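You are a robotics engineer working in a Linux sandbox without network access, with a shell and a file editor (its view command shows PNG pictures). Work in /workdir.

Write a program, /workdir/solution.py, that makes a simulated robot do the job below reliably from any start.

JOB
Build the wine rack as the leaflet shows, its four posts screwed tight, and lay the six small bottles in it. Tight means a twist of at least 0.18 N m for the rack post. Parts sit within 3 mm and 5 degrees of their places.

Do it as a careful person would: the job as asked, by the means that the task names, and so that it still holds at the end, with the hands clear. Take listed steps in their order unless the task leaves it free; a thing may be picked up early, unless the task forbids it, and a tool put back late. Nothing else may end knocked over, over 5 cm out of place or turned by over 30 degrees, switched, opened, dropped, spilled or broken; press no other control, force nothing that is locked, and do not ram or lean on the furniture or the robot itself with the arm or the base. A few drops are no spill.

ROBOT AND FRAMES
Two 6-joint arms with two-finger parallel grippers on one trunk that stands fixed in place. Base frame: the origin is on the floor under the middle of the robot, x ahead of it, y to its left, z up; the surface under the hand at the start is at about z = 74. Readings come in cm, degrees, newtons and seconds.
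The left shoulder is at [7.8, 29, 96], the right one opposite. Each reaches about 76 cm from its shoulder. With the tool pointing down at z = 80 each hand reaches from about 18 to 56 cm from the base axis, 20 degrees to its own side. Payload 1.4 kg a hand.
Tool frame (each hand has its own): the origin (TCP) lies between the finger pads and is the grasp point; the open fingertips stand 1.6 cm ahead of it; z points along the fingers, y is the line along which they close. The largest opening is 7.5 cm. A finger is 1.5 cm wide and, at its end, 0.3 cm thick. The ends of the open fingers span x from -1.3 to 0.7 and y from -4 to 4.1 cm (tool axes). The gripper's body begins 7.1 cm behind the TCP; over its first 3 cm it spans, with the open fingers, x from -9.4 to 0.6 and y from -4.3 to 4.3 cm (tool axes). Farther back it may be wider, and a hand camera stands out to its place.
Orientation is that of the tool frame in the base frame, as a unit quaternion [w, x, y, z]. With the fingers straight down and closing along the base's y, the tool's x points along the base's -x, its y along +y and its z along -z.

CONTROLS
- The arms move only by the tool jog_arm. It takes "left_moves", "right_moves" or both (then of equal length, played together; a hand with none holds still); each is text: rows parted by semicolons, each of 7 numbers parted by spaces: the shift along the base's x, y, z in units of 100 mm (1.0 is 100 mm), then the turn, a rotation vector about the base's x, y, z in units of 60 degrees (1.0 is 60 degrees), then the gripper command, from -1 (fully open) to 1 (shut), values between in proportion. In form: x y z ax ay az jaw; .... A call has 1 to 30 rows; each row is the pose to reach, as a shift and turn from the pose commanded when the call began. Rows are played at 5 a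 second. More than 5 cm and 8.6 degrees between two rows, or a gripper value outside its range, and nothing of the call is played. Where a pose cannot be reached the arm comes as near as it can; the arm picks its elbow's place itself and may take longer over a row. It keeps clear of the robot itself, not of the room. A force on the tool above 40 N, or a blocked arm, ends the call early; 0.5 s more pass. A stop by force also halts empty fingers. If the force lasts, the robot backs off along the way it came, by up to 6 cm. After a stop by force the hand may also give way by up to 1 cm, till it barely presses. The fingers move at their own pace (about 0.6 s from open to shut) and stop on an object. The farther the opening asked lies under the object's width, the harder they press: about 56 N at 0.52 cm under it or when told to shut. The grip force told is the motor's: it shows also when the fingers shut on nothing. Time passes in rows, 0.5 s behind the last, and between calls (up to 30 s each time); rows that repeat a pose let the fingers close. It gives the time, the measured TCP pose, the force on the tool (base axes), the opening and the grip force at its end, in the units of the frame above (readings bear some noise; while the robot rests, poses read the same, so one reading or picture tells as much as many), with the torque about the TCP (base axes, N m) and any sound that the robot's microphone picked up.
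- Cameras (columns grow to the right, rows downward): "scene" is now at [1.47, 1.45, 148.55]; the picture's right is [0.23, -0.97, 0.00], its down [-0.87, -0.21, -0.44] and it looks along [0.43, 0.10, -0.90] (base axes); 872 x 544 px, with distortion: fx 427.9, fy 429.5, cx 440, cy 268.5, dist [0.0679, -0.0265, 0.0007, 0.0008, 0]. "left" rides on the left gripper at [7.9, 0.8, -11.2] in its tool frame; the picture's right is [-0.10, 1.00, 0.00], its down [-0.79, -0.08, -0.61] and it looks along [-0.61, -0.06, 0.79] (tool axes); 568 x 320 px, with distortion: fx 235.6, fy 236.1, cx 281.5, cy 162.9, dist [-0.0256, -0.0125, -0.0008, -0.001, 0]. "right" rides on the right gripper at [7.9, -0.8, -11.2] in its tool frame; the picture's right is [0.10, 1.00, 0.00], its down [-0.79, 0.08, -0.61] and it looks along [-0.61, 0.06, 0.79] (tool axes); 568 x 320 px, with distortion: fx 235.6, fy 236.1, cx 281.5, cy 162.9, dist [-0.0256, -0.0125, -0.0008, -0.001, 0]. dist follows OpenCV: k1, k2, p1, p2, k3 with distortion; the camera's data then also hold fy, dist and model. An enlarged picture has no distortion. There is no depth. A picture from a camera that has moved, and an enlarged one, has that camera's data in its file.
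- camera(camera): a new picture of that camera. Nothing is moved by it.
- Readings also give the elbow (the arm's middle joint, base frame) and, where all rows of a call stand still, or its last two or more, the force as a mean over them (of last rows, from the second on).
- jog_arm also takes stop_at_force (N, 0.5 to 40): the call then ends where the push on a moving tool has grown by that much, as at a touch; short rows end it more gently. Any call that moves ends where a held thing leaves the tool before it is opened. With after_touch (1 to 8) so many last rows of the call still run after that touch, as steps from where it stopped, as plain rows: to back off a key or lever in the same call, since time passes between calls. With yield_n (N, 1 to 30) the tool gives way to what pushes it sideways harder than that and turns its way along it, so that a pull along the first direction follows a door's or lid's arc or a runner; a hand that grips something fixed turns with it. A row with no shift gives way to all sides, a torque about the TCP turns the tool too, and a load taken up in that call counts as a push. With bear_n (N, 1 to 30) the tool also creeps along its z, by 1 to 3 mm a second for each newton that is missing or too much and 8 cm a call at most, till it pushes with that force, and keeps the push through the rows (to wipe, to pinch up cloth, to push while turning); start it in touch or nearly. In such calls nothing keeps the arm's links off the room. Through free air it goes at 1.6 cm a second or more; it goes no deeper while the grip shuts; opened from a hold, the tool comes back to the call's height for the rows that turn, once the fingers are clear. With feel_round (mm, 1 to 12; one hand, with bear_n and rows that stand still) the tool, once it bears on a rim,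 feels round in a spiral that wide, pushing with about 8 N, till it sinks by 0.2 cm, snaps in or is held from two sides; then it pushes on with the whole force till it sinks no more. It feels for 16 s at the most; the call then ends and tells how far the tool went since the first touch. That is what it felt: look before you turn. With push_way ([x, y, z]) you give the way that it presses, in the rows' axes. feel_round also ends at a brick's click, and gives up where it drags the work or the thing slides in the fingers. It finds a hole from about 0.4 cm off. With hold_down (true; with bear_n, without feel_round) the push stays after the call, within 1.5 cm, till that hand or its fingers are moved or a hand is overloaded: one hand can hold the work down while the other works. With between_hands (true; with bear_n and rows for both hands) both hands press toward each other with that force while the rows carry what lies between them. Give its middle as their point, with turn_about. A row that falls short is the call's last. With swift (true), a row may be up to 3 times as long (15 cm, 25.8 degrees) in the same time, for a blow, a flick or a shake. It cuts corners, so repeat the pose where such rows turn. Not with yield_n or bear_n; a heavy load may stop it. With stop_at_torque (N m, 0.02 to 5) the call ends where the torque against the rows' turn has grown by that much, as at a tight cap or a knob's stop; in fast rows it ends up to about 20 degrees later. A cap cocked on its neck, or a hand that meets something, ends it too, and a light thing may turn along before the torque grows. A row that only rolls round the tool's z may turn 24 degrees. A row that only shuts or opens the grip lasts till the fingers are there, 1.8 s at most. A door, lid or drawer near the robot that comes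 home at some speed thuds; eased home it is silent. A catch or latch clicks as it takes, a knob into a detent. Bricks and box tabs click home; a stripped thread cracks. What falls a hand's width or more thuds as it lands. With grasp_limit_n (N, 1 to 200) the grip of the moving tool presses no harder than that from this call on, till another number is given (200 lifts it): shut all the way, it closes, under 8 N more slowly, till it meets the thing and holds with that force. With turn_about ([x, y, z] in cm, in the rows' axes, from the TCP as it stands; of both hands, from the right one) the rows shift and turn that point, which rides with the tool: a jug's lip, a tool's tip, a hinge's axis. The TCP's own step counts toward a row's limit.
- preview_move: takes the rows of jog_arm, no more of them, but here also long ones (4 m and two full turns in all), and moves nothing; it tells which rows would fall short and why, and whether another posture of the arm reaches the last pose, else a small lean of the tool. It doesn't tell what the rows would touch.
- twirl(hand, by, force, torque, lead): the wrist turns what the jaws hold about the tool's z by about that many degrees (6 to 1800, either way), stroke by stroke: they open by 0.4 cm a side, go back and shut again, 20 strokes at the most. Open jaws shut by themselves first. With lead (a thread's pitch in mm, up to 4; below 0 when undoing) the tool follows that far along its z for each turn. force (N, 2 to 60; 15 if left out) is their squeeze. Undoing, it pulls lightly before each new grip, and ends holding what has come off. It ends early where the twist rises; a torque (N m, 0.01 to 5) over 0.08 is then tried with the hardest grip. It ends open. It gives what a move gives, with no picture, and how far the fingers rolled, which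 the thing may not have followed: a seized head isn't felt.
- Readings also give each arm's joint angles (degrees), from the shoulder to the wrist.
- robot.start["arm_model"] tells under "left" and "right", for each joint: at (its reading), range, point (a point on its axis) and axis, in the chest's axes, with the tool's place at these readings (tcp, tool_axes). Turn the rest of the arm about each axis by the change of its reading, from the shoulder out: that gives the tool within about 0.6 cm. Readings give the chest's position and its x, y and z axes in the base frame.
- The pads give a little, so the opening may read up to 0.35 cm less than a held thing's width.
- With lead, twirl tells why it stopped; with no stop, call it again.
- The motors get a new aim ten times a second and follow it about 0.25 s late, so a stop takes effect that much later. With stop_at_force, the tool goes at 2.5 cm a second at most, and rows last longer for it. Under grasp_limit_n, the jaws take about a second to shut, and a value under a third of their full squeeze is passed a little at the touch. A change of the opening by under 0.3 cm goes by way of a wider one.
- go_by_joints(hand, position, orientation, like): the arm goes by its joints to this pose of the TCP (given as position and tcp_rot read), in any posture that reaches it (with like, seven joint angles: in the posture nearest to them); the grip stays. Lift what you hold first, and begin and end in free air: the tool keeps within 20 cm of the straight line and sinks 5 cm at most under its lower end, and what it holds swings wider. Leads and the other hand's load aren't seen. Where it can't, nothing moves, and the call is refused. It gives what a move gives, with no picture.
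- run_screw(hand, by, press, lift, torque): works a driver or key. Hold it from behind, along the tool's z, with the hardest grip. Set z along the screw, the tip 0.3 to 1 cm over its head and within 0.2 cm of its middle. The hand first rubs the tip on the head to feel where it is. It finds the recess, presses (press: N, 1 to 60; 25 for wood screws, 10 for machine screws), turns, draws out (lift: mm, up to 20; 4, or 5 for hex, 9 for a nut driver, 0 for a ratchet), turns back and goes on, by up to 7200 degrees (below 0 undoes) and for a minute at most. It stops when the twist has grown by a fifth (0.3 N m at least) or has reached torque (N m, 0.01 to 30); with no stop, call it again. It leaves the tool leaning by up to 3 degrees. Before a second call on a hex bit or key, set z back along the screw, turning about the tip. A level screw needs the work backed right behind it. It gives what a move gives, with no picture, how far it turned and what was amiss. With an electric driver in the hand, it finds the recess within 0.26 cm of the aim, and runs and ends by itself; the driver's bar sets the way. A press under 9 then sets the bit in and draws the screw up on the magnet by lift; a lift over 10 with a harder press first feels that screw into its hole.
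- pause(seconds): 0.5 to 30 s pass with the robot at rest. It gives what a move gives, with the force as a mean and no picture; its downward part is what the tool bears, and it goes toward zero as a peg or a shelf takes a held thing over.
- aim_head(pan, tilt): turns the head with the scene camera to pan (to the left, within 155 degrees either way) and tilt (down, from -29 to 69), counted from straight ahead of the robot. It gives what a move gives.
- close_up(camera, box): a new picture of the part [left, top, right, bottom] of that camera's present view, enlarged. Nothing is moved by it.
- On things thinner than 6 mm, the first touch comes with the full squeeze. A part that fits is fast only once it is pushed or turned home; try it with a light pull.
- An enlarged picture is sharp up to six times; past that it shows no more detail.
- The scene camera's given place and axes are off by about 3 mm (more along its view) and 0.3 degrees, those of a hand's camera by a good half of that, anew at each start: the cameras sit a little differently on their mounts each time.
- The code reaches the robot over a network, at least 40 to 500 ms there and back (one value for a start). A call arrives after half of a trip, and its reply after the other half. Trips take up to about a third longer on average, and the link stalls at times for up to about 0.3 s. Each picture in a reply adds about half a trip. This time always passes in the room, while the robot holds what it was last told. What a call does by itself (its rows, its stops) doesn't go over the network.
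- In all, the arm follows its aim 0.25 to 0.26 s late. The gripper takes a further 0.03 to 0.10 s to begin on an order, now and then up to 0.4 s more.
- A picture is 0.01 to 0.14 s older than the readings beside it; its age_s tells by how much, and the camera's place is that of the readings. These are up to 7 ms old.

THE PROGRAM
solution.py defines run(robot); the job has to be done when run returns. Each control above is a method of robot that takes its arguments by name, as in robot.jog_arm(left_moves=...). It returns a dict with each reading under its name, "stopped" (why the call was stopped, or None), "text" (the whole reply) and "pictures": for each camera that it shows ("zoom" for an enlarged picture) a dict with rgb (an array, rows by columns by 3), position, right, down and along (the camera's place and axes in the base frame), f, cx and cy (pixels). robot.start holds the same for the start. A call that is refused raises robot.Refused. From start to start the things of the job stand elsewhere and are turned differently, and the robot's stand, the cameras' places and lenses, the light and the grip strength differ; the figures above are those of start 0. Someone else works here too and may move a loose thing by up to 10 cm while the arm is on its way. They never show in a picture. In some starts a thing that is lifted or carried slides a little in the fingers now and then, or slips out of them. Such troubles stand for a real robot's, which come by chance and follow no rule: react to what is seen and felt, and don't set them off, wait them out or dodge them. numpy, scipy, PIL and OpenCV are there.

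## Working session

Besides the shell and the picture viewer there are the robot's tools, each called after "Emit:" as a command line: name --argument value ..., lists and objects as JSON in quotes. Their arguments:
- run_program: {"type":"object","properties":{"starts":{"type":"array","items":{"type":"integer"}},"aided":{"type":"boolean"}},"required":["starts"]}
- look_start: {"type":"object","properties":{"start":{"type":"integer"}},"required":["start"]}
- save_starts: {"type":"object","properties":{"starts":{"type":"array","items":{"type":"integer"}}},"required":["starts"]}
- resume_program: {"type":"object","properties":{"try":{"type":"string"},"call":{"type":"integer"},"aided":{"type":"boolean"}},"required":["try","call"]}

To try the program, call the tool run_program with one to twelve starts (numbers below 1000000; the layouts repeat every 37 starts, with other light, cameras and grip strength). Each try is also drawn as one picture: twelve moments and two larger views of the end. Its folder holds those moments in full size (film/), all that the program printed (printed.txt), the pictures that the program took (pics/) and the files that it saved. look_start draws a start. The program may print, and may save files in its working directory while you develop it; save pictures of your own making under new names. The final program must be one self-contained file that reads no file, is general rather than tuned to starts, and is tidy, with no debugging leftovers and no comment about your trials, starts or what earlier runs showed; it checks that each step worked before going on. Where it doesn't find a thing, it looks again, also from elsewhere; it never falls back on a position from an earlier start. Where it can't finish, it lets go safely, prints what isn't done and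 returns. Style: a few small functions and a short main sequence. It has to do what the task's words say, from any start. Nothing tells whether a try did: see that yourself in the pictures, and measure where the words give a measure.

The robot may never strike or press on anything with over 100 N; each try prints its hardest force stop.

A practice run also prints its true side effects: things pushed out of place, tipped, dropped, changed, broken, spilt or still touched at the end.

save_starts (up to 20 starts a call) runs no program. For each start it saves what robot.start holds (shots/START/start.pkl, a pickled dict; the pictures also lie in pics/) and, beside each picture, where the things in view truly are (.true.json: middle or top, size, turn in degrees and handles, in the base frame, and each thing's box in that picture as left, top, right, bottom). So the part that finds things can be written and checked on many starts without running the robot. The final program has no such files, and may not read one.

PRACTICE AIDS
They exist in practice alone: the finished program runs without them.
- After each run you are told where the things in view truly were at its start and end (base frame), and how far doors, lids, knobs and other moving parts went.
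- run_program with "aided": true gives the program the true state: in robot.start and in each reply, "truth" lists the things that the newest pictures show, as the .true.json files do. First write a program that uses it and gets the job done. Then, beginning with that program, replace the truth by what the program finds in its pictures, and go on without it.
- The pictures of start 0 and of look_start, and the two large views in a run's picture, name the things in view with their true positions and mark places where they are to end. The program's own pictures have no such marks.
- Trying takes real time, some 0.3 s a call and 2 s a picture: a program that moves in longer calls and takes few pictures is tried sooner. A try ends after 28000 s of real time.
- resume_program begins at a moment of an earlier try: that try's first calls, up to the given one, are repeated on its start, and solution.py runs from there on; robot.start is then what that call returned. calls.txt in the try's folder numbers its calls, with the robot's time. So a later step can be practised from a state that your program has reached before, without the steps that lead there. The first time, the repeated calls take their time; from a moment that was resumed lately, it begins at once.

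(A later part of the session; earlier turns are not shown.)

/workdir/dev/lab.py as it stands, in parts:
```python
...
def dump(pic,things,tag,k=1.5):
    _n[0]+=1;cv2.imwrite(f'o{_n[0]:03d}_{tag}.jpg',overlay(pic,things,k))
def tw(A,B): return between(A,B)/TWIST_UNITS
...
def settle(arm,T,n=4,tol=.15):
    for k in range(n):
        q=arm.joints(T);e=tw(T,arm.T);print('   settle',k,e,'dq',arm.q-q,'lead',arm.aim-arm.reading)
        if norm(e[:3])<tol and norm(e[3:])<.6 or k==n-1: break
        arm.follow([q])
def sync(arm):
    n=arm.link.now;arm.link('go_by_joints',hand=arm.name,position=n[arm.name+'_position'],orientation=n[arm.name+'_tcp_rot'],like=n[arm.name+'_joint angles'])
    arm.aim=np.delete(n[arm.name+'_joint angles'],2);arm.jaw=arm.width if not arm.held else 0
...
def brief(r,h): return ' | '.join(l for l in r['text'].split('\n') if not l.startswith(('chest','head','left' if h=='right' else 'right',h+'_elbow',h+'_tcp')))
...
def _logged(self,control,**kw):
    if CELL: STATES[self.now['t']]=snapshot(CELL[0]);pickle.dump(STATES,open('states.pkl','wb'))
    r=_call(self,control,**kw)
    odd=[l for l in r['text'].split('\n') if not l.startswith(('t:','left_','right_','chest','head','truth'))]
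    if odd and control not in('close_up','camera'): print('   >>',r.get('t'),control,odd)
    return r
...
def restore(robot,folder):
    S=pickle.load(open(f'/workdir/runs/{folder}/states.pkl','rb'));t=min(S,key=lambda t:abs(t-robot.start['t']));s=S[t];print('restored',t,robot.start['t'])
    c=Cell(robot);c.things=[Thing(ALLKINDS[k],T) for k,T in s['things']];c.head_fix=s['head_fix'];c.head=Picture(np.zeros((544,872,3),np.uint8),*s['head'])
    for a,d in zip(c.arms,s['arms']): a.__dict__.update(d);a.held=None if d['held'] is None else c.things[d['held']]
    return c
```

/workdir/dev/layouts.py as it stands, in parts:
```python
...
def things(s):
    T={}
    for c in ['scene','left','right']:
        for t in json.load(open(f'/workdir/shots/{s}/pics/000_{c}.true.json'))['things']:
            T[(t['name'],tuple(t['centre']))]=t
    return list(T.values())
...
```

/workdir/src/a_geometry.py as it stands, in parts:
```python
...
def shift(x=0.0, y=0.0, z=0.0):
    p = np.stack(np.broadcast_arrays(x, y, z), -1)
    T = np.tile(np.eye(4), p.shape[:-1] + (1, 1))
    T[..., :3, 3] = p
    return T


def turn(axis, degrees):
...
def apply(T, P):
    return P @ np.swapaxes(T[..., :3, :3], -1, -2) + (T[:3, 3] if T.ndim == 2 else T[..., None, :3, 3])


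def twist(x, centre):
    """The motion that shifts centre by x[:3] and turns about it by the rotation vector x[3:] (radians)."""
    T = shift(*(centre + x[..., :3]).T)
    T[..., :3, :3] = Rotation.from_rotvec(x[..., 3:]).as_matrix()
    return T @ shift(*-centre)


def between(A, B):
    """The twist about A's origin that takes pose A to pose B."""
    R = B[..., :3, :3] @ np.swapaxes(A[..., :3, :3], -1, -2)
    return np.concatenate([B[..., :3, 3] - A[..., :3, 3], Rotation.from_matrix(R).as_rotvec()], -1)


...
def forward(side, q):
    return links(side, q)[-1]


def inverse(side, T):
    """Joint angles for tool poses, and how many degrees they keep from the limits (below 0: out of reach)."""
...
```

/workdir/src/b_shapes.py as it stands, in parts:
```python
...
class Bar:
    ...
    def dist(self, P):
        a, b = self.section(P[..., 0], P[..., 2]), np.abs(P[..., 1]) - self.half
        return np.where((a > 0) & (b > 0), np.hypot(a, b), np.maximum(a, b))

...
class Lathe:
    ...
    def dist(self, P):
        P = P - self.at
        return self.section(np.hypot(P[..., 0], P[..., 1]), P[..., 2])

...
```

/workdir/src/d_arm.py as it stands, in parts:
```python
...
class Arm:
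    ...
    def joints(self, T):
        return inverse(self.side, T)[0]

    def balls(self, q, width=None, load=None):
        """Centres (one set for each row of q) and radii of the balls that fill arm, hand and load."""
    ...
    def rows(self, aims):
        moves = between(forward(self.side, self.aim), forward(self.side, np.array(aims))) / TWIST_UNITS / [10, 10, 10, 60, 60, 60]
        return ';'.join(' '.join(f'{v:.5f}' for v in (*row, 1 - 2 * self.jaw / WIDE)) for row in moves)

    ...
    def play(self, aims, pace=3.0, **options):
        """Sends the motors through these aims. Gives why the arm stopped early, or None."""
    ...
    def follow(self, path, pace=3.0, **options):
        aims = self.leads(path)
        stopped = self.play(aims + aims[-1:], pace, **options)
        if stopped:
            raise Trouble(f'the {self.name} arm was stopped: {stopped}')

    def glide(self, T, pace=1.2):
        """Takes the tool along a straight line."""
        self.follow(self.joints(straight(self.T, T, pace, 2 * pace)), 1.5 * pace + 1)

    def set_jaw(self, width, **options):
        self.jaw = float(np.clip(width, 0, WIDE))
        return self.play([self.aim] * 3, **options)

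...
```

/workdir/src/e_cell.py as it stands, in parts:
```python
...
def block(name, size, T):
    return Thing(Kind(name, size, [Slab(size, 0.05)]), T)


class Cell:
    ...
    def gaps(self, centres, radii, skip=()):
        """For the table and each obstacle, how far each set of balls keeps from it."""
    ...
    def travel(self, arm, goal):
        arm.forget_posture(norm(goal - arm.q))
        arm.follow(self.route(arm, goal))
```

Emit:
resume_program --try "011_start5" --call 80 --aided true

```text
start 5: the program ran to its end; ended at 216 s after 47 calls; force stops 0; side effects: wr post is still touched; picture: runs/013_start5/film.png
truly, at the start (base frame, cm): slate base middle [37.5, -12.5, 76.1], turned -90.0 degrees; neck rail middle [35.0, 8.5, 76.6], turned 0.0 degrees; bottle rail middle [35.0, 13.7, 76.2], turned 0.0 degrees; cross tie middle [43.5, 19.5, 75.4], turned 0.0 degrees; small merlot bottle middle [22.7, -2.8, 83.2], turned -172.0 degrees; small merlot bottle middle [29.3, 40.8, 83.2], turned -130.0 degrees; small merlot bottle middle [39.9, 25.1, 84.0], turned 109.0 degrees; neck rail middle [35.0, -33.5, 76.6], turned 0.0 degrees; bottle rail middle [35.0, -38.7, 76.2], turned 0.0 degrees; cross tie middle [25.5, -56.7, 75.4], turned -111.0 degrees; small merlot bottle middle [43.6, -61.9, 83.2], turned 21.0 degrees; small merlot bottle middle [50.5, -26.6, 83.2], turned 72.0 degrees; small merlot bottle middle [45.9, -50.0, 84.0], turned 26.0 degrees; rack post middle [36.6, 38.0, 79.0], turned -100.0 degrees; rack post middle [25.6, 27.2, 79.8], turned 172.0 degrees; rack post middle [57.4, -39.6, 79.0], turned -112.0 degrees
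truly, at the end (base frame, cm): slate base middle [37.5, -12.5, 76.2], turned -90.0 degrees; neck rail middle [32.1, -12.5, 77.5], turned -90.0 degrees; bottle rail middle [35.0, 13.7, 76.2], turned 0.0 degrees; cross tie middle [43.5, 19.5, 75.4], turned 0.0 degrees; small merlot bottle middle [22.7, -2.8, 83.2], turned -172.0 degrees; small merlot bottle middle [29.3, 40.8, 83.2], turned -130.0 degrees; small merlot bottle middle [39.9, 25.1, 84.0], turned 109.0 degrees; neck rail middle [35.0, -33.5, 76.6], turned 0.0 degrees; bottle rail middle [43.1, -12.6, 77.1], turned 90.0 degrees; cross tie middle [25.5, -56.7, 75.4], turned -111.0 degrees; small merlot bottle middle [43.6, -61.9, 83.2], turned 21.0 degrees; small merlot bottle middle [50.5, -26.6, 83.2], turned 72.0 degrees; small merlot bottle middle [45.9, -50.0, 84.0], turned 26.0 degrees; rack post middle [36.6, 38.0, 79.0], turned -100.0 degrees; rack post middle [43.1, 0.9, 82.7], turned -36.0 degrees; rack post middle [57.4, -39.6, 79.0], turned -112.0 degrees
 >> 198.5 jog_arm ["left joints allow a turn about the tool's z of: [170.0, -70.0]"]
50 198.5 [ 0.07 -0.22  0.33 -0.51 -0.53  0.88] 2.42 [-7.8, 5.5, 1.4] [0.37, 0.43, 0.1]
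   >> 200.3 jog_arm ["left joints allow a turn about the tool's z of: [150.0, -90.0]"]
75 200.3 [ 0.07 -0.4   0.39 -0.75 -0.76  0.18] 2.42 [-10.4, 5.1, 2.3] [0.07, 0.15, 0.1]
   >> 202.2 jog_arm ["left joints allow a turn about the tool's z of: [120.0, -120.0]"]
100 202.2 [ 0.   -0.43  0.47 -0.87 -0.58  0.28] 2.42 [-11.7, 8.2, 0.9] [-0.16, -0.07, 0.1]
   >> 204.0 jog_arm ["left joints allow a turn about the tool's z of: [90.0, -140.0]"]
125 204.0 [-0.13 -0.3   0.44 -0.77 -0.08  0.38] 2.42 [7.9, -7.0, 6.2] [-0.22, 0.0, 0.1]
   >> 205.8 jog_arm ["left joints allow a turn about the tool's z of: [70.0, -170.0]"]
150 205.8 [-0.27 -0.22  0.49 -0.47  0.07  0.68] 2.42 [5.9, -5.5, 6.7] [-0.42, -0.25, 0.08]
   >> 207.5 jog_arm ["left joints allow a turn about the tool's z of: [40.0, -190.0]"]
175 207.5 [-0.43  0.06  0.43  0.23  0.29  0.88] 2.42 [5.8, -5.0, 5.7] [-0.42, -0.13, 0.06]
   >> 209.3 jog_arm ["left joints allow a turn about the tool's z of: [20.0, -220.0]"]
200 209.3 [-0.39  0.27  0.37  0.46  0.56  1.38] 2.42 [2.6, -3.0, 4.5] [-0.48, -0.57, 0.11]
  head [ 0.24 -0.2   0.33  0.94 -1.07  0.63] (np.float64(0.5833333333333334), 12)
head [-0.15  0.07  0.69  1.39 -0.51  2.02]
turned moved [ 0.24 -0.28 -0.08  0.04 -0.09  0.04] off [ 1.38 -0.93  1.78 -2.93  1.76 -3.21] sup [0.9 0.7 1.  1.  0.  0.  0.  0.9 0.9 0.9 0.  1.  0. ]
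  in hand [-0.07  0.04 -0.09 -0.18 -1.14 -0.34] (np.float64(0.95), 40)
[-0.11 -0.    0.38 -0.21 -0.44  1.76]
   >> 211.6 jog_arm ["left joints allow a turn about the tool's z of: [20.0, -220.0]"]
pull 0 [-0.19  0.24  0.33  0.4   0.36  0.96] [-12.1, 9.9, -3.3]
   >> 212.6 jog_arm ["left joints allow a turn about the tool's z of: [20.0, -220.0]"]
pull 0.5 [-0.16  0.28  0.44  0.24  0.64  0.76] [-9.4, 6.9, -7.8]
   >> 213.6 jog_arm ["left joints allow a turn about the tool's z of: [20.0, -80.0]"]
pull 1 [-0.3   0.12  0.49  0.46  0.43  0.26] [-9.1, 7.9, -10.7]
   >> 214.5 jog_arm ["left joints allow a turn about the tool's z of: [20.0, -80.0]"]
pull 1.5 [-0.13  0.29  0.54  0.45  0.44  0.36] [-7.7, 6.1, -10.3]
   >> 215.5 jog_arm ["left joints allow a turn about the tool's z of: [20.0, -70.0]"]
pull 2 [-0.12  0.28  0.71  0.52  0.51  0.06] [-8.2, 6.6, -12.3]
  head [-0.1  -0.25  0.25  0.51  0.28  0.88] (np.float64(0.6666666666666666), 15)
head [-0.22  0.03  0.96  1.03  0.8   0.94]
```

```bash
cd /workdir/runs/013_start5; cut -c1-230 printed.txt | head -24
```

```text
   >> 153.4 jog_arm ["left joints allow a turn about the tool's z of: [130.0, -70.0]", "right joints allow a turn about the tool's z of: [70.0, -130.0]"]
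   >> 154.7 jog_arm ["left joints allow a turn about the tool's z of: [130.0, -130.0]", "right joints allow a turn about the tool's z of: [130.0, -130.0]"]
   >> 159.0 jog_arm ["left joints allow a turn about the tool's z of: [130.0, -130.0]"]
   >> 165.7 jog_arm ["left joints allow a turn about the tool's z of: [210.0, -40.0]"]
pre moved [-0.62  0.    0.07  1.19 -2.31 -4.71] off [ 1.09 -3.36  2.16 -1.21  1.03 -3.62] sup [0.  0.  1.  1.  0.  0.9 0.8 0.  0.  1.  0. ]
   >> 169.3 jog_arm ["left joints allow a turn about the tool's z of: [200.0, -40.0]"]
   settle 0 [-0.57 -0.41 -0.16 -1.68  1.37 -0.09] dq [-0.23  0.79  0.24  0.46 -1.57 -0.35] lead [-0.27  0.31  0.86 -1.36  0.67  1.25]
   >> 170.2 jog_arm ["left joints allow a turn about the tool's z of: [210.0, -40.0]"]
   settle 1 [-0.04  0.   -0.08  0.11  0.29  0.29] dq [ 0.07  0.29 -0.06  0.06  0.13  0.35] lead [ 0.43 -1.39 -1.04 -0.96  0.77  0.55]
   >> 171.6 jog_arm ["left joints allow a turn about the tool's z of: [210.0, -40.0]"]
width 2.42 [ 0.03  0.04 -0.06  0.21  0.2   0.29]
   >> 173.3 jog_arm ["left joints allow a turn about the tool's z of: [210.0, -40.0]"]
lifted moved [ 0.04 -0.02 -0.06 -0.06 -0.1   0.05] off [ 1.09 -3.29  2.27 -1.49  0.96 -3.57] sup [0.  0.  1.  1.  0.  0.6 0.8 0.  0.  0. ]
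  in hand [-0.2  -0.14 -0.21  0.19 -0.21 -2.38] (np.float64(0.9574468085106383), 47)
grip [-0.17 -0.1   4.93]
   >> 178.8 jog_arm ["left joints allow a turn about the tool's z of: [70.0, -10.0]"]
   settle 0 [ 0.35 -0.15  1.01 -0.17 -0.73  0.21] dq [ 0.01 -0.35 -1.73  1.37  0.25  0.23] lead [ 0.1  0.   0.   0.1 -0.1  0. ]
   >> 180.6 jog_arm ["left joints allow a turn about the tool's z of: [220.0, -10.0]"]
   settle 1 [-0.18  0.06  0.35  0.23  0.08 -0.09] dq [ 0.11 -0.45 -0.03  0.67  0.15  0.03] lead [-0.01  1.55  1.13 -1.57 -1.05 -0.93]
   >> 181.5 jog_arm ["left joints allow a turn about the tool's z of: [220.0, -10.0]"]
   settle 2 [-0.14  0.13  0.35  0.23  0.08 -0.19] dq [ 0.01 -0.45 -0.03  0.67  0.15 -0.17] lead [-0.03  1.55  1.16 -1.57 -1.05 -0.76]
hover moved [ 0.01  0.03 -1.57  0.83 -0.05 -0.05] off [ 1.3  -1.9   3.35 -3.5   1.66 -3.33] sup [0.9 0.9 0.9 1.  0.  0.8 0.9 0.  0.9 0.  0.8 0.  0. ]
  in hand [-0.    0.04  0.01 -0.14  0.35 -1.61] (np.float64(0.8571428571428571), 49)
   settle 0 [-0.14  0.12 -0.63  1.15 -0.35  1.37] dq [ 0.39 -0.03  1.32 -0.94  1.14  1.77] lead [-0.03  1.55  1.16 -1.57 -1.05 -0.76]
```

```bash
cd /workdir/runs/013_start5; grep -v "joints allow" printed.txt | cut -c1-200 | sed -n '14,30p'; grep -n "" calls.txt | sed -n '108,128p' | cut -d: -f2 | tr '\n' ';'; sed -i "s/if not l.startswith(('t:','left_','right_','chest','head','truth'))\]/if not l.startswith(('t:','left_','right_','chest','head','truth')) and 'joints allow' not in l]/" /workdir/dev/lab.py
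```

```text
   settle 1 [-0.22  0.14 -0.5   0.45  0.25 -0.22] dq [ 0.09  0.17  0.82 -0.54  0.24 -0.13] lead [-0.59  1.38 -1.92  1.44 -1.14 -0.77]
   settle 2 [ 0.13 -0.16  0.06 -0.21 -0.39 -0.42] dq [ 0.09  0.07 -0.28 -0.24  0.04 -0.33] lead [-0.68 -1.17 -0.82  1.14 -0.94 -0.44]
   settle 3 [ 0.26 -0.01  0.09 -0.12 -0.45  0.38] dq [-0.11 -0.03 -0.18 -0.24  0.14  0.27] lead [-0.58 -1.13  1.28  1.14 -1.08  0.63]
  head [-0.06 -0.25 -0.11  0.05  0.33  0.88] (np.float64(0.9714285714285714), 35)
head [ 0.24 -0.28  1.58 -0.07 -0.12  1.26]
  head [-0.37 -0.19  0.29  0.36  0.93  0.63] (np.float64(0.8611111111111112), 36)
down [-0.11  0.25  0.88 -0.08  0.36  0.18] [0.0, 0.5, 7.1] head [-0.48  0.06  1.17  0.28  1.29  0.81]
  head [-0.12 -0.06  0.11  0.27  0.77  0.28] (np.float64(0.896551724137931), 29)
wig 0 None [-0.22  0.08  0.91 -0.28  0.24 -0.22] [1.7, -1.3, 5.7] head [-0.34  0.03  1.03 -0.01  1.01  0.07]
t 194.6
25 196.7 [ 0.07 -0.15  0.3  -0.49 -0.35  0.58] 2.42 [-10.0, 6.7, 1.2] [-0.04, -0.01, 0.08]
50 198.5 [ 0.07 -0.22  0.33 -0.51 -0.53  0.88] 2.42 [-7.8, 5.5, 1.4] [0.37, 0.43, 0.1]
75 200.3 [ 0.07 -0.4   0.39 -0.75 -0.76  0.18] 2.42 [-10.4, 5.1, 2.3] [0.07, 0.15, 0.1]
100 202.2 [ 0.   -0.43  0.47 -0.87 -0.58  0.28] 2.42 [-11.7, 8.2, 0.9] [-0.16, -0.07, 0.1]
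125 204.0 [-0.13 -0.3   0.44 -0.77 -0.08  0.38] 2.42 [7.9, -7.0, 6.2] [-0.22, 0.0, 0.1]
150 205.8 [-0.27 -0.22  0.49 -0.47  0.07  0.68] 2.42 [5.9, -5.5, 6.7] [-0.42, -0.25, 0.08]
175 207.5 [-0.43  0.06  0.43  0.23  0.29  0.88] 2.42 [5.8, -5.0, 5.7] [-0.42, -0.13, 0.06]
108 187.7 s jog_arm;109 187.7 s close_up;110 194.6 s jog_arm;111 194.6 s close_up;112 196.7 s jog_arm;113 198.5 s jog_arm;114 200.3 s jog_arm;115 202.2 s jog_arm;116 204.0 s jog_arm;117 205.8 s jog_arm;118 207.5 s jog_arm;119 209.3 s jog_arm;120 209.3 s close_up;121 209.8 s close_up;122 211.6 s jog_arm;123 212.6 s jog_arm;124 213.6 s jog_arm;125 214.5 s jog_arm;126 215.5 s jog_arm;127 215.5 s close_up;
```

```bash
cat > /workdir/solution.py <<'E'
import sys;sys.path.insert(0,'/workdir/dev')
from lab import *
def run(robot):
    c=restore(robot,'013_start5');arm=c.arms[0];post=arm.held
    def truth():
        r=c.link('camera',camera='left');print('   truth',[(t['centre'],t['yaw'],t['tilt']) for t in r['truth'] if ('post' in t['name'] and norm(np.array(t['centre'][:2])-[43,1])<8) or 'base' in t['name']])
    truth()
    arm.play([arm.reading]);arm.set_jaw(4);truth()
    T=arm.T;arm.held=None
    arm.follow(arm.joints(T@turn('z',-np.linspace(5,100,20))));settle(arm,T@turn('z',-100));truth()
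    for k in range(8):
        r=c.link('twirl',hand=arm.name,by=360,lead=1.25,torque=.25,force=20)
        print('TW',brief(r,arm.name));truth()
        if r['stopped']: break
E
```

```text
(no output)
```

Emit:
resume_program --try "013_start5" --call 121 --aided true

```text
start 5: the program ran to its end; ended at 315 s after 13 calls; force stops 0; side effects: wr post is still touched; picture: runs/014_start5/film.png
truly, at the start (base frame, cm): slate base middle [37.5, -12.5, 76.1], turned -90.0 degrees; neck rail middle [35.0, 8.5, 76.6], turned 0.0 degrees; bottle rail middle [35.0, 13.7, 76.2], turned 0.0 degrees; cross tie middle [43.5, 19.5, 75.4], turned 0.0 degrees; small merlot bottle middle [22.7, -2.8, 83.2], turned -172.0 degrees; small merlot bottle middle [29.3, 40.8, 83.2], turned -130.0 degrees; small merlot bottle middle [39.9, 25.1, 84.0], turned 109.0 degrees; neck rail middle [35.0, -33.5, 76.6], turned 0.0 degrees; bottle rail middle [35.0, -38.7, 76.2], turned 0.0 degrees; cross tie middle [25.5, -56.7, 75.4], turned -111.0 degrees; small merlot bottle middle [43.6, -61.9, 83.2], turned 21.0 degrees; small merlot bottle middle [50.5, -26.6, 83.2], turned 72.0 degrees; small merlot bottle middle [45.9, -50.0, 84.0], turned 26.0 degrees; rack post middle [36.6, 38.0, 79.0], turned -100.0 degrees; rack post middle [25.6, 27.2, 79.8], turned 172.0 degrees; rack post middle [57.4, -39.6, 79.0], turned -112.0 degrees
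truly, at the end (base frame, cm): slate base middle [37.5, -12.5, 76.1], turned -90.0 degrees; neck rail middle [32.1, -12.6, 77.5], turned -90.0 degrees; bottle rail middle [35.0, 13.7, 76.2], turned 0.0 degrees; cross tie middle [43.5, 19.5, 75.4], turned 0.0 degrees; small merlot bottle middle [22.7, -2.8, 83.2], turned -172.0 degrees; small merlot bottle middle [29.3, 40.8, 83.2], turned -130.0 degrees; small merlot bottle middle [39.9, 25.1, 84.0], turned 109.0 degrees; neck rail middle [35.0, -33.5, 76.6], turned 0.0 degrees; bottle rail middle [43.1, -12.6, 77.0], turned 90.0 degrees; cross tie middle [25.5, -56.7, 75.4], turned -111.0 degrees; small merlot bottle middle [43.6, -61.9, 83.2], turned 21.0 degrees; small merlot bottle middle [50.5, -26.6, 83.2], turned 72.0 degrees; small merlot bottle middle [45.9, -50.0, 84.0], turned 26.0 degrees; rack post middle [36.6, 38.0, 79.0], turned -100.0 degrees; rack post middle [43.0, 1.0, 82.5], turned -135.0 degrees; rack post middle [57.4, -39.6, 79.0], turned -112.0 degrees
restored 209.3 209.8
   truth [([37.5, -12.5, 76.1], -90.0, 0), ([43.0, 1.0, 82.6], -34.0, 0)]
   truth [([37.5, -12.5, 76.1], -90.0, 0), ([43.0, 1.0, 82.6], -34.0, 0)]
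   settle 0 [ 0.13 -0.2   0.41 -0.66 -0.76 -0.2 ] dq [ 0.09 -1.06  0.97 -0.91 -0.05 -0.11] lead [-0.59  2.16 -2.07  1.81 -0.15  1.01]
   settle 1 [ 0.17 -0.16  0.41 -0.65 -0.76  0.2 ] dq [-0.01 -1.06  0.97 -0.91 -0.05  0.19] lead [-0.58  2.16 -2.07  1.81 -0.1   0.82]
   settle 2 [ 0.15 -0.12  0.42 -0.59 -0.68 -0.  ] dq [-0.01 -1.06  0.97 -0.81 -0.05 -0.01] lead [-0.56  2.16 -2.07  1.71 -0.05 -0.89]
   settle 3 [ 0.13 -0.1   0.39 -0.53 -0.6  -0.  ] dq [-0.01 -0.96  0.87 -0.71 -0.05 -0.01] lead [-0.55  2.06 -1.97  1.61 -0.01 -0.88]
   truth [([37.5, -12.5, 76.1], -90.0, 0), ([43.0, 1.0, 82.6], -34.0, 0)]
   >> 285.2 twirl ['fingers rolled: 111.0', 'strokes: 5']
TW t: 285.2 | left_position: [42.76, 2.1, 81.06] | left_contact_force: [3.3, -2.7, 0.5] | left_mean force: [2.33, -1.77, 0.19] | left_torque: [-0.13, -0.03, 0.03] | left_width: 7.49 | left_finger_force: 0.0 | left_joint angles: [41.4, 49.3, 0.0, 72.8, 62.4, 88.2, -116.7] | fingers rolled: 111.0 | strokes: 5
   truth [([37.5, -12.5, 76.1], -90.0, 0), ([43.0, 1.0, 82.5], -135.0, 0)]
   >> 315.3 twirl ['fingers rolled: 3.0', 'strokes: 3', 'stopped: the arm has no room for the strokes']
TW t: 315.3 | left_position: [42.67, 1.93, 81.24] | left_contact_force: [5.4, -3.7, 0.6] | left_torque: [-0.16, 0.12, 0.06] | left_width: 2.55 | left_finger_force: 16.7 | left_joint angles: [41.6, 50.4, 0.0, 70.3, 64.9, 88.0, -116.7] | fingers rolled: 3.0 | strokes: 3 | stopped: the arm has no room for the strokes
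   truth [([37.5, -12.5, 76.1], -90.0, 0), ([43.0, 1.0, 82.5], -135.0, 0)]
```

```bash
cat > /workdir/solution.py <<'E'
import sys;sys.path.insert(0,'/workdir/dev')
from lab import *
def run(robot):
    c=restore(robot,'013_start5');arm=c.arms[0];post=arm.held;now=lambda k:c.link.now['left_'+k]
    def truth():
        r=c.link('camera',camera='left');print('   truth',[(t['centre'],t['yaw'],t['tilt']) for t in r['truth'] if ('post' in t['name'] and norm(np.array(t['centre'][:2])-[43,1])<8) or 'base' in t['name']])
    arm.play([arm.reading]);arm.set_jaw(6);arm.held=None
    P=shift(*apply(c.things[0].T,np.array([-13.5,5.5,SLAB+TAB+.3])));post.T=P
    sync(arm)
    R=c.arms[1]
    for z,tilt in ((82,0),(90,0),(82,20)):
        out=[]
        for r in list(range(12,30,3))+list(range(42,60,2)):
            T=shift(6+r,-30,z)@turn('y',180-tilt);m=between(forward(-1,R.aim),T)/TWIST_UNITS/[10,10,10,60,60,60]
            q,mg=inverse(-1,T);way=np.linspace(R.aim,q,25)[1:]
            if mg<0: continue
            t=robot.preview_move(right_moves=R.rows(way))['text'];print(z,tilt,r,q,round(mg,1),t[:260].replace('\n',' | '))
    tool=lambda a:P@turn('z',a)@shift(z=5)@turn('y',180-15)
    A=np.arange(-360,360,4.);q,m=inverse(1,tool(A));k=np.argmin(np.abs(q[:,5])+np.abs(A)/100);A=A[k-24:k+25][::-1];print(q[k-24:k+25:6],m[k-24:k+25:6])
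    arm.glide(shift(z=3)@arm.T);c.travel(arm,arm.joints(tool(A[-1])))
    for s in range(9):
        arm.follow(arm.joints(tool(A[::-1])));settle(arm,tool(A[0]),3)
        arm.set_jaw(0,grasp_limit_n=15);arm.play([arm.aim]*3)
        for part in np.array_split(A[1:],2):
            arm.follow(arm.joints(tool(part)));print(s,part[-1],c.link.now['t'],tw(tool(part[-1]),arm.T),arm.width,now('finger_force'),now('contact_force'),now('torque'))
        truth();tight=now('torque')[2]>.3
        arm.play([arm.reading]);arm.set_jaw(6)
        if tight: break
E
```

```text
(no output)
```

Emit:
resume_program --try "013_start5" --call 121 --aided true

```text
start 5: the program ran to its end; ended at 376 s after 92 calls; force stops 0; side effects: none; picture: runs/015_start5/film.png
truly, at the start (base frame, cm): slate base middle [37.5, -12.5, 76.1], turned -90.0 degrees; neck rail middle [35.0, 8.5, 76.6], turned 0.0 degrees; bottle rail middle [35.0, 13.7, 76.2], turned 0.0 degrees; cross tie middle [43.5, 19.5, 75.4], turned 0.0 degrees; small merlot bottle middle [22.7, -2.8, 83.2], turned -172.0 degrees; small merlot bottle middle [29.3, 40.8, 83.2], turned -130.0 degrees; small merlot bottle middle [39.9, 25.1, 84.0], turned 109.0 degrees; neck rail middle [35.0, -33.5, 76.6], turned 0.0 degrees; bottle rail middle [35.0, -38.7, 76.2], turned 0.0 degrees; cross tie middle [25.5, -56.7, 75.4], turned -111.0 degrees; small merlot bottle middle [43.6, -61.9, 83.2], turned 21.0 degrees; small merlot bottle middle [50.5, -26.6, 83.2], turned 72.0 degrees; small merlot bottle middle [45.9, -50.0, 84.0], turned 26.0 degrees; rack post middle [36.6, 38.0, 79.0], turned -100.0 degrees; rack post middle [25.6, 27.2, 79.8], turned 172.0 degrees; rack post middle [57.4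, -39.6, 79.0], turned -112.0 degrees
truly, at the end (base frame, cm): slate base middle [37.5, -12.5, 76.1], turned -90.0 degrees; neck rail middle [32.1, -12.6, 77.5], turned -90.0 degrees; bottle rail middle [35.0, 13.7, 76.2], turned 0.0 degrees; cross tie middle [43.5, 19.5, 75.4], turned 0.0 degrees; small merlot bottle middle [22.7, -2.8, 83.2], turned -172.0 degrees; small merlot bottle middle [29.3, 40.8, 83.2], turned -130.0 degrees; neck rail middle [35.0, -33.5, 76.6], turned 0.0 degrees; bottle rail middle [43.0, -12.6, 77.0], turned 90.0 degrees; cross tie middle [25.5, -56.7, 75.4], turned -111.0 degrees; small merlot bottle middle [43.6, -61.9, 83.2], turned 21.0 degrees; small merlot bottle middle [50.5, -26.6, 83.2], turned 72.0 degrees; small merlot bottle middle [45.9, -50.0, 84.0], turned 26.0 degrees; rack post middle [36.6, 38.0, 79.0], turned -100.0 degrees; rack post middle [43.0, 1.0, 82.2], turned 134.0 degrees; rack post middle [57.4, -39.6, 79.0], turned -112.0 degrees; rack post middle [21.5, -13.5, 79.0], turned 65.0 degrees
12 -0.54  0.13 -0.52 -0.03  0.18] lead [ 0.27  1.64 -1.23  1.42 -0.87  0.72]
   settle 2 [ 0.07 -0.19  0.29 -0.41 -0.47 -0.13] dq [ 0.12 -0.44  0.13 -0.32 -0.03 -0.02] lead [ 0.15  1.54 -1.36  1.22 -0.84 -0.88]
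1 -40.0 274.1 [-0.02  0.01  0.27 -0.17  0.35  0.36] 2.48 13.6 [4.8, -4.5, 0.9] [0.15, 0.0, 0.1]
1 -136.0 279.7 [-0.    0.16  0.22 -0.1  -0.11  0.58] 2.45 13.7 [-8.3, 6.6, 0.1] [0.12, 0.12, 0.09]
   truth [([37.5, -12.5, 76.1], -90.0, 0), ([43.0, 1.0, 82.4], -58.0, 0)]
   settle 0 [ 0.12 -0.16  0.35 -0.47 -0.87 -0.33] dq [ 0.12 -0.84  0.73 -0.92  0.17 -0.22] lead [ 0.38  1.94 -1.83  1.82  0.73  1.12]
   settle 1 [ 0.01 -0.22  0.39 -0.71 -0.53 -0.03] dq [ 0.12 -0.84  0.63 -0.62 -0.23  0.08] lead [ 0.27  1.94 -1.73  1.52 -0.67  0.82]
   settle 2 [ 0.12 -0.22  0.4  -0.63 -0.75  0.06] dq [ 0.12 -0.74  0.43 -0.62 -0.03  0.18] lead [ 0.15  1.84 -1.53  1.52  0.93  0.63]
2 -40.0 305.3 [ 0.05 -0.08  0.37 -0.74 -0.22  0.34] 2.48 14.3 [7.4, -6.8, 3.7] [0.15, 0.09, 0.08]
2 -136.0 310.8 [-0.02  0.14  0.27 -0.1   0.04  0.68] 2.48 14.4 [-8.1, 5.5, 0.0] [0.04, 0.12, 0.08]
   truth [([37.5, -12.5, 76.1], -90.0, 0), ([43.0, 1.0, 82.4], 113.0, 0)]
   settle 0 [ 0.24 -0.21  0.31 -0.21 -0.7  -0.33] dq [ 0.12 -0.14 -0.47 -0.12  0.27 -0.22] lead [ 0.38  1.24 -0.63  1.02  0.63  1.12]
   settle 1 [ 0.06 -0.14  0.14 -0.16 -0.32 -0.04] dq [ 0.12 -0.14 -0.07 -0.12  0.07  0.08] lead [ 0.27  1.38  1.17  1.14 -0.97  0.82]
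   settle 2 [-0.08  0.03 -0.03  0.    0.05  0.06] dq [ 0.02 -0.14  0.33 -0.12 -0.03  0.08] lead [ 0.25  1.52  0.84  1.27 -0.94  0.73]
3 -40.0 336.6 [-0.12 -0.23 -0.32 -0.29  0.19  0.06] 2.48 14.8 [5.9, -3.6, 0.0] [0.08, 0.09, 0.06]
3 -136.0 342.2 [-0.06  0.17 -0.37  0.09  0.28  0.68] 2.48 14.8 [-8.1, 4.9, -1.9] [0.09, 0.1, 0.11]
   truth [([37.5, -12.5, 76.1], -90.0, 0), ([43.0, 1.0, 82.3], -79.0, 0)]
   settle 0 [ 0.15 -0.18  0.15 -0.49 -0.89 -0.23] dq [ 0.12 -0.64  0.83 -1.22  0.17 -0.12] lead [ 0.38  1.74 -1.93  2.12  0.73  1.02]
   settle 1 [ 0.04 -0.24  0.2  -0.68 -0.49  0.16] dq [ 0.12 -0.54  0.53 -0.72 -0.23  0.28] lead [ 0.27  1.64 -1.63  1.62 -0.67  0.73]
   settle 2 [ 0.17 -0.23  0.43 -0.38 -0.59 -0.23] dq [ 0.12 -0.34 -0.37 -0.02  0.07 -0.12] lead [ 0.15  1.44 -0.73  0.92  0.83 -0.78]
4 -40.0 368.1 [ 0.05 -0.    0.34 -0.53  0.12  0.63] 2.45 15.3 [6.2, -5.2, 1.9] [0.12, 0.12, 0.07]
4 -136.0 373.7 [-0.35 -0.24  0.28 -0.12  0.91  1.26] 2.48 17.9 [-9.9, 6.4, 0.0] [0.01, -0.12, 0.32]
   truth [([37.5, -12.5, 76.1], -90.0, 0), ([43.0, 1.0, 82.2], 134.0, 0)]
```

```bash
cd /workdir/runs/015_start5; grep -v "settle [01]" printed.txt | cut -c1-330 | head -62
```

```text
restored 209.3 209.8
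82 0 12 [  0.   -11.41 154.1   37.31  90.    -0.  ] 20.9 right hand would fall short: row 17, 18, 19, 20, 21, 22, 23, 24 (row 17: the arm would meet the robot's body; short by 1.9 cm and 5.0 degrees; no clear posture reaches the last pose from here; it does with the tool turned by [-21.0, 21.0, 0.0] degrees about th
82 0 15 [  0.    -4.01 148.04  35.97  90.    -0.  ] 27.0 right hand would fall short: row 21, 22, 23, 24 (row 21: the arm would meet the robot's body; short by 1.4 cm and 4.0 degrees; no clear posture reaches the last pose from here; it does with the tool turned by [-11.0, 11.0, 0.0] degrees about the base axes)
82 0 18 [  0.     2.58 141.57  35.85  90.    -0.  ] 33.4 every row is in reach
82 0 21 [  0.     8.62 134.72  36.66  90.    -0.  ] 40.3 every row is in reach
82 0 24 [  0.    14.34 127.48  38.19  90.    -0.  ] 47.5 every row is in reach
82 0 27 [  0.    19.87 119.81  40.32  90.    -0.  ] 47.7 every row is in reach
82 0 42 [ 0.   49.81 70.07 60.11 90.   -0.  ] 27.9 every row is in reach
82 0 44 [ 0.   55.22 60.05 64.74 90.   -0.  ] 23.3 every row is in reach
82 0 46 [ 0.   61.91 47.31 70.78 90.   -0.  ] 17.2 every row is in reach
82 0 48 [ 0.   73.39 24.72 81.89 90.   -0.  ] 1.9 every row is in reach
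90 0 12 [  0.   -22.25 140.72  61.53  90.    -0.  ] 26.5 right hand would fall short: row 20, 21, 22, 23, 24 (row 20: the arm would meet the robot's body; short by 0.8 cm and 3.0 degrees; no clear posture reaches the last pose from here; it does with the tool turned by [0.0, 15.0, 0.0] degrees about the base axes)
90 0 15 [  0.   -14.66 135.74  58.92  90.    -0.  ] 29.1 right hand would fall short: row 24 (row 24: the arm would meet the robot's body; short by 0.8 cm and 3.0 degrees; no clear posture reaches the last pose from here; it does with the tool turned by [-15.0, 0.0, 0.0] degrees about the base axes)
90 0 18 [  0.    -7.56 130.15  57.41  90.    -0.  ] 30.6 every row is in reach
90 0 21 [  0.    -0.86 123.99  56.87  90.    -0.  ] 31.1 every row is in reach
90 0 24 [  0.     5.57 117.27  57.16  90.    -0.  ] 30.8 every row is in reach
90 0 27 [  0.    11.84 109.96  58.21  90.    -0.  ] 29.8 every row is in reach
90 0 42 [ 0.   46.58 57.44 75.98 90.   -0.  ] 12.0 every row is in reach
90 0 44 [ 0.   53.76 44.49 81.75 90.   -0.  ] 6.2 every row is in reach
82 20 12 [  0.   -40.96 167.71  33.25  90.    -0.  ] 7.3 right hand would fall short: row 13, 14, 15, 16, 17, 18, 19, 20, 21, 22, 23, 24 (row 13: the arm would meet the robot's body; short by 2.2 cm and 6.0 degrees; no clear posture reaches the last pose from here; it does with the tool turned by [20.0, 21.0, 7.0] d
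82 20 15 [  0.   -28.62 163.64  24.98  90.    -0.  ] 11.4 right hand would fall short: row 15, 16, 17, 18, 19, 20, 21, 22, 23, 24 (row 15: the arm would meet the robot's body; short by 1.6 cm and 4.0 degrees; no clear posture reaches the last pose from here; it does with the tool turned by [0.0, 30.0, 0.0] degrees ab
82 20 18 [  0.   -18.57 158.65  19.92  90.    -0.  ] 16.3 right hand would fall short: row 23, 24 (row 23: the arm would meet the robot's body; short by 1.8 cm and 4.0 degrees; another posture of the arm reaches the last pose)
82 20 21 [  0.   -10.18 153.01  17.17  90.    -0.  ] 22.0 every row is in reach
82 20 24 [  0.    -2.93 146.89  16.04  90.    -0.  ] 28.1 every row is in reach
82 20 27 [  0.     3.55 140.36  16.09  90.    -0.  ] 34.6 every row is in reach
82 20 42 [  0.    31.82 101.24  26.93  90.    -0.  ] 61.1 every row is in reach
82 20 44 [ 0.   35.67 94.86 29.47 90.   -0.  ] 58.5 every row is in reach
82 20 46 [ 0.   39.69 88.   32.31 90.   -0.  ] 55.7 every row is in reach
82 20 48 [ 0.   43.95 80.52 35.53 90.   -0.  ] 52.5 every row is in reach
82 20 50 [ 0.   48.58 72.2  39.22 90.   -0.  ] 48.8 every row is in reach
82 20 52 [ 0.   53.79 62.59 43.62 90.   -0.  ] 36.9 every row is in reach
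82 20 54 [ 0.   60.08 50.7  49.22 90.   -0.  ] 21.3 every row is in reach
82 20 56 [ 0.   69.35 32.65 58.   90.   -0.  ] 5.6 every row is in reach
[[ 38.    51.61  64.51  66.02  75.15 -98.28]
 [ 38.    49.38  68.62  57.77  75.59 -73.46]
 [ 38.02  47.6   72.05  50.58  78.57 -49.  ]
 [ 38.04  46.49  74.29  45.68  83.49 -25.19]
 [ 38.06  46.08  75.13  43.8   89.5   -1.87]
 [ 38.09  46.37  74.52  45.16  95.59  21.41]
 [ 38.11  47.37  72.5   49.61 100.75  45.12]
 [ 38.13  49.05  69.24  56.5  104.09  69.48]
 [ 38.13  51.23  65.19  64.68 104.96  94.28]] [19.72 30.23 37.42 42.32 44.2  42.84 38.39 31.5  23.32]
   settle 2 [ 0.06 -0.18  0.35 -0.52 -0.61 -0.23] dq [ 0.12 -0.74  0.53 -0.62 -0.03 -0.12] lead [ 0.15  1.84 -1.63  1.52 -0.84 -0.67]
0 -40.0 242.9 [ 0.05 -0.11  0.3  -0.77 -0.2   0.12] 2.48 14.9 [3.5, -4.1, 1.5] [0.08, 0.03, 0.11]
0 -136.0 248.5 [-0.05  0.16  0.25 -0.18 -0.08  0.87] 2.52 15.5 [-9.2, 5.2, 0.2] [0.1, 0.21, 0.1]
   truth [([37.5, -12.5, 76.1], -90.0, 0), ([43.0, 1.0, 82.5], 136.0, 0)]
   settle 2 [ 0.07 -0.19  0.29 -0.41 -0.47 -0.13] dq [ 0.12 -0.44  0.13 -0.32 -0.03 -0.02] lead [ 0.15  1.54 -1.36  1.22 -0.84 -0.88]
1 -40.0 274.1 [-0.02  0.01  0.27 -0.17  0.35  0.36] 2.48 13.6 [4.8, -4.5, 0.9] [0.15, 0.0, 0.1]
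1 -136.0 279.7 [-0.    0.16  0.22 -0.1  -0.11  0.58] 2.45 13.7 [-8.3, 6.6, 0.1] [0.12, 0.12, 0.09]
   truth [([37.5, -12.5, 76.1], -90.0, 0), ([43.0, 1.0, 82.4], -58.0, 0)]
   settle 2 [ 0.12 -0.22  0.4  -0.63 -0.75  0.06] dq [ 0.12 -0.74  0.43 -0.62 -0.03  0.18] lead [ 0.15  1.84 -1.53  1.52  0.93  0.63]
2 -40.0 305.3 [ 0.05 -0.08  0.37 -0.74 -0.22  0.34] 2.48 14.3 [7.4, -6.8, 3.7] [0.15, 0.09, 0.08]
2 -136.0 310.8 [-0.02  0.14  0.27 -0.1   0.04  0.68] 2.48 14.4 [-8.1, 5.5, 0.0] [0.04, 0.12, 0.08]
   truth [([37.5, -12.5, 76.1], -90.0, 0), ([43.0, 1.0, 82.4], 113.0, 0)]
   settle 2 [-0.08  0.03 -0.03  0.    0.05  0.06] dq [ 0.02 -0.14  0.33 -0.12 -0.03  0.08] lead [ 0.25  1.52  0.84  1.27 -0.94  0.73]
3 -40.0 336.6 [-0.12 -0.23 -0.32 -0.29  0.19  0.06] 2.48 14.8 [5.9, -3.6, 0.0] [0.08, 0.09, 0.06]
3 -136.0 342.2 [-0.06  0.17 -0.37  0.09  0.28  0.68] 2.48 14.8 [-8.1, 4.9, -1.9] [0.09, 0.1, 0.11]
   truth [([37.5, -12.5, 76.1], -90.0, 0), ([43.0, 1.0, 82.3], -79.0, 0)]
   settle 2 [ 0.17 -0.23  0.43 -0.38 -0.59 -0.23] dq [ 0.12 -0.34 -0.37 -0.02  0.07 -0.12] lead [ 0.15  1.44 -0.73  0.92  0.83 -0.78]
4 -40.0 368.1 [ 0.05 -0.    0.34 -0.53  0.12  0.63] 2.45 15.3 [6.2, -5.2, 1.9] [0.12, 0.12, 0.07]
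4 -136.0 373.7 [-0.35 -0.24  0.28 -0.12  0.91  1.26] 2.48 17.9 [-9.9, 6.4, 0.0] [0.01, -0.12, 0.32]
   truth [([37.5, -12.5, 76.1], -90.0, 0), ([43.0, 1.0, 82.2], 134.0, 0)]
```

```bash
cat > /workdir/solution.py <<'E'
import sys;sys.path.insert(0,'/workdir/dev')
from lab import *
def run(robot):
    c=restore(robot,'015_start5');arm=c.arms[0];now=lambda k:c.link.now['left_'+k]
    R=c.arms[1];data=[]
    while len(data)<350:
        T=shift(RNG.uniform(16,34),RNG.uniform(-60,10),RNG.uniform(76,98))@twist(np.r_[0,0,0,RNG.normal(size=2)*.5,0],np.zeros(3))@turn('z',RNG.uniform(0,360))@turn('y',180)
        q,m=inverse(-1,T)
        if m<4: continue
        g=c.gaps(*R.balls(q[None]))[c.fixed[0]][0]
        if not -4<g<6: continue
        mid=np.array([q[0],0,100,60,90,q[5]]);way=np.vstack([np.linspace(R.aim,mid,12)[1:],np.linspace(mid,q,10)[1:]])
        try: t=robot.preview_move(right_moves=R.rows(way))['text']
        except robot.Refused as e: print(e);t='refused'
        data.append((q,g,t))
    pickle.dump(data,open('prev.pkl','wb'))
    arm.set_jaw(0,grasp_limit_n=200);arm.play([arm.aim]*3);T=arm.T;P=shift(*T[:3,3]);q0=arm.q
    for a in range(2,40,2):
        arm.play([arm.aim+[0,0,0,0,0,-2]]*2);print(a,arm.q-q0,arm.aim-arm.reading,arm.width,now('torque'),now('contact_force'))
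    r=c.link('camera',camera='left');print([(t['centre'],t['yaw']) for t in r['truth'] if 'post' in t['name'] or 'base' in t['name']])
E
tail -2 /workdir/runs/015_start5/calls.txt; grep -c "" /workdir/runs/015_start5/calls.txt
```

```text
212 374.5 s jog_arm
213 376.1 s jog_arm
213
```

Emit:
resume_program --try "015_start5" --call 212 --aided true

```text
start 5: the program ran to its end; ended at 416 s after 372 calls; force stops 0; side effects: wr post is still touched; picture: runs/016_start5/film.png
truly, at the start (base frame, cm): slate base middle [37.5, -12.5, 76.1], turned -90.0 degrees; neck rail middle [35.0, 8.5, 76.6], turned 0.0 degrees; bottle rail middle [35.0, 13.7, 76.2], turned 0.0 degrees; cross tie middle [43.5, 19.5, 75.4], turned 0.0 degrees; small merlot bottle middle [22.7, -2.8, 83.2], turned -172.0 degrees; small merlot bottle middle [29.3, 40.8, 83.2], turned -130.0 degrees; small merlot bottle middle [39.9, 25.1, 84.0], turned 109.0 degrees; neck rail middle [35.0, -33.5, 76.6], turned 0.0 degrees; bottle rail middle [35.0, -38.7, 76.2], turned 0.0 degrees; cross tie middle [25.5, -56.7, 75.4], turned -111.0 degrees; small merlot bottle middle [43.6, -61.9, 83.2], turned 21.0 degrees; small merlot bottle middle [50.5, -26.6, 83.2], turned 72.0 degrees; small merlot bottle middle [45.9, -50.0, 84.0], turned 26.0 degrees; rack post middle [36.6, 38.0, 79.0], turned -100.0 degrees; rack post middle [25.6, 27.2, 79.8], turned 172.0 degrees; rack post middle [57.4, -39.6, 79.0], turned -112.0 degrees
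truly, at the end (base frame, cm): slate base middle [37.5, -12.5, 76.1], turned -90.0 degrees; neck rail middle [32.1, -12.6, 77.5], turned -90.0 degrees; bottle rail middle [35.0, 13.7, 76.2], turned 0.0 degrees; cross tie middle [43.5, 19.5, 75.4], turned 0.0 degrees; small merlot bottle middle [22.7, -2.8, 83.2], turned -172.0 degrees; small merlot bottle middle [29.3, 40.8, 83.2], turned -130.0 degrees; small merlot bottle middle [39.9, 25.1, 84.0], turned 109.0 degrees; neck rail middle [35.0, -33.5, 76.6], turned 0.0 degrees; bottle rail middle [43.0, -12.6, 77.0], turned 90.0 degrees; cross tie middle [25.5, -56.7, 75.4], turned -111.0 degrees; small merlot bottle middle [43.6, -61.9, 83.2], turned 21.0 degrees; small merlot bottle middle [50.5, -26.6, 83.2], turned 72.0 degrees; small merlot bottle middle [45.9, -50.0, 84.0], turned 26.0 degrees; rack post middle [36.6, 38.0, 79.0], turned -100.0 degrees; rack post middle [43.0, 1.0, 82.2], turned 124.0 degrees; rack post middle [57.4, -39.6, 79.0], turned -112.0 degrees
restored 374.5 374.5
2 [ 0.1  0.1 -0.1  0.1  0.  -0.1] [ 0.   0.1 -0.1  0.   0.  -1.7] 2.45 [0.08, 0.1, 0.13] [-3.1, 2.5, -0.6]
4 [ 0.1  0.  -0.1  0.2  0.  -0.5] [ 0.   0.2 -0.1 -0.1  0.  -3.3] 2.45 [0.25, 0.26, 0.38] [-1.7, 0.8, 0.2]
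6 [ 0.1  0.   0.   0.3  0.1 -1.9] [ 0.   0.2 -0.2 -0.2 -0.1 -3.9] 2.45 [0.33, 0.48, 0.46] [1.4, 0.2, 0.7]
8 [ 0.   0.1 -0.1  0.7  0.1 -3.9] [ 0.1  0.1 -0.1 -0.6 -0.1 -3.9] 2.45 [0.35, 0.49, 0.52] [-2.4, 1.1, -0.7]
10 [ 0.1  0.1 -0.1  0.9  0.1 -5.2] [ 0.   0.1 -0.1 -0.8 -0.1 -4.6] 2.45 [0.32, 0.47, 0.58] [-2.5, 1.2, 0.0]
12 [ 0.   0.1 -0.1  1.2  0.2 -6.8] [ 0.1  0.1 -0.1 -1.1 -0.2 -5. ] 2.45 [0.38, 0.55, 0.58] [-0.7, 0.1, 0.6]
14 [ 0.   0.1 -0.1  1.5  0.2 -8.6] [ 0.1  0.1 -0.1 -1.4 -0.2 -5.2] 2.45 [0.41, 0.49, 0.66] [0.6, -0.8, 0.1]
16 [ -0.1   0.1  -0.2   1.9   0.2 -10.4] [ 0.2  0.1  0.  -1.8 -0.2 -5.4] 2.45 [0.42, 0.52, 0.7] [-3.2, 1.4, -0.7]
18 [ -0.1   0.1  -0.1   2.2   0.2 -12.5] [ 0.2  0.1 -0.1 -2.1 -0.2 -5.3] 2.48 [0.37, 0.46, 0.65] [-1.3, 0.1, 1.7]
20 [ -0.1   0.1  -0.1   2.6   0.2 -14.6] [ 0.2  0.1 -0.1 -2.5 -0.2 -5.2] 2.48 [0.31, 0.48, 0.63] [-1.2, -1.1, 1.4]
22 [ -0.1   0.1  -0.2   3.1   0.2 -17.1] [ 0.2  0.1  0.  -3.  -0.2 -4.7] 2.45 [0.41, 0.49, 0.55] [-4.2, 2.1, 0.3]
24 [ -0.1   0.1  -0.1   3.5   0.3 -19. ] [ 0.2  0.1 -0.1 -3.4 -0.3 -4.8] 2.45 [0.45, 0.55, 0.51] [-2.6, 1.7, 0.0]
26 [ -0.1   0.1  -0.1   3.6   0.4 -19.6] [ 0.2  0.1 -0.1 -3.5 -0.4 -6.2] 2.45 [0.46, 0.62, 0.43] [-0.8, 1.4, 1.4]
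28 [ -0.1   0.    0.    3.5   0.4 -19.8] [ 0.2  0.2 -0.2 -3.4 -0.4 -8. ] 2.45 [0.48, 0.63, 0.42] [-1.1, 2.7, 0.8]
30 [  0.    0.    0.1   3.5   0.5 -19.9] [ 0.1  0.2 -0.3 -3.4 -0.5 -9.9] 2.45 [0.32, 0.64, 0.38] [3.4, 0.2, 3.4]
32 [  0.2   0.    0.1   3.5   1.  -20. ] [ -0.1   0.2  -0.3  -3.4  -1.  -11.8] 2.45 [0.21, 0.57, 0.46] [3.7, 2.2, 2.4]
34 [  0.6  -0.1   0.2   3.5   1.8 -20.6] [ -0.5   0.3  -0.4  -3.4  -1.8 -13.2] 2.42 [0.24, 0.5, 0.3] [7.5, -2.4, 3.8]
36 [  0.9  -0.1   0.3   3.5   2.5 -20.6] [ -0.8   0.3  -0.5  -3.4  -2.5 -15.2] 2.42 [0.14, 0.47, 0.32] [6.0, 0.1, 3.2]
38 [  1.1  -0.4   0.9   3.    3.  -20.7] [ -1.    0.6  -1.1  -2.9  -3.  -17.1] 2.42 [0.26, 0.57, 0.34] [7.5, -1.3, 3.0]
[([37.5, -12.5, 76.1], -90.0), ([36.6, 38.0, 79.0], -100.0), ([43.0, 1.0, 82.2], 124.0), ([57.4, -39.6, 79.0], -112.0)]
```

```bash
cd /workdir/runs/016_start5; cat > /tmp/a.py <<'E'
import sys;sys.path.insert(0,'/workdir/dev')
from lab import *
D=pickle.load(open('prev.pkl','rb'))
q=np.array([d[0] for d in D]);bad=np.array(['21 (' in d[2] for d in D]);print(bad.mean(),sum(d[2]=='refused' for d in D))
class F: pass
a=Arm.__new__(Arm);a.side=-1
C,r=a.balls(q,7.5)
res=[]
for top in (88,89,90,91,92,93,94):
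  for front in (13,14,15,16,17,18):
    for side in (38,41,44):
      for br in (0,4,6,8):
        b=block('t',(40,2*side,30),shift(front-20,0,top-30));g=(b.dist(C)-r).min(1)
        if br: g=np.minimum(g,(np.hypot(np.hypot(C[:,3:,0]-6,C[:,3:,1]+30),np.maximum(C[:,3:,2]-98,0))-br-r[3:]).min(1))
        th=g[bad].max();res.append(((g[~bad]<th).sum(),top,front,side,br,round(th,2)))
print(sorted(res)[:15])
g=np.array([d[1] for d in D]);print(np.sort(g[bad])[-12:],np.sort(g[~bad])[:12])
E
python /tmp/a.py
```

```text
0.0 0Traceback (most recent call last):
  File "/tmp/a.py", line 15, in <module>
    th=g[bad].max();res.append(((g[~bad]<th).sum(),top,front,side,br,round(th,2)))
    return umr_maximum(a, axis, None, out, keepdims, initial, where)
ValueError: zero-size array to reduction operation maximum which has no identity
```

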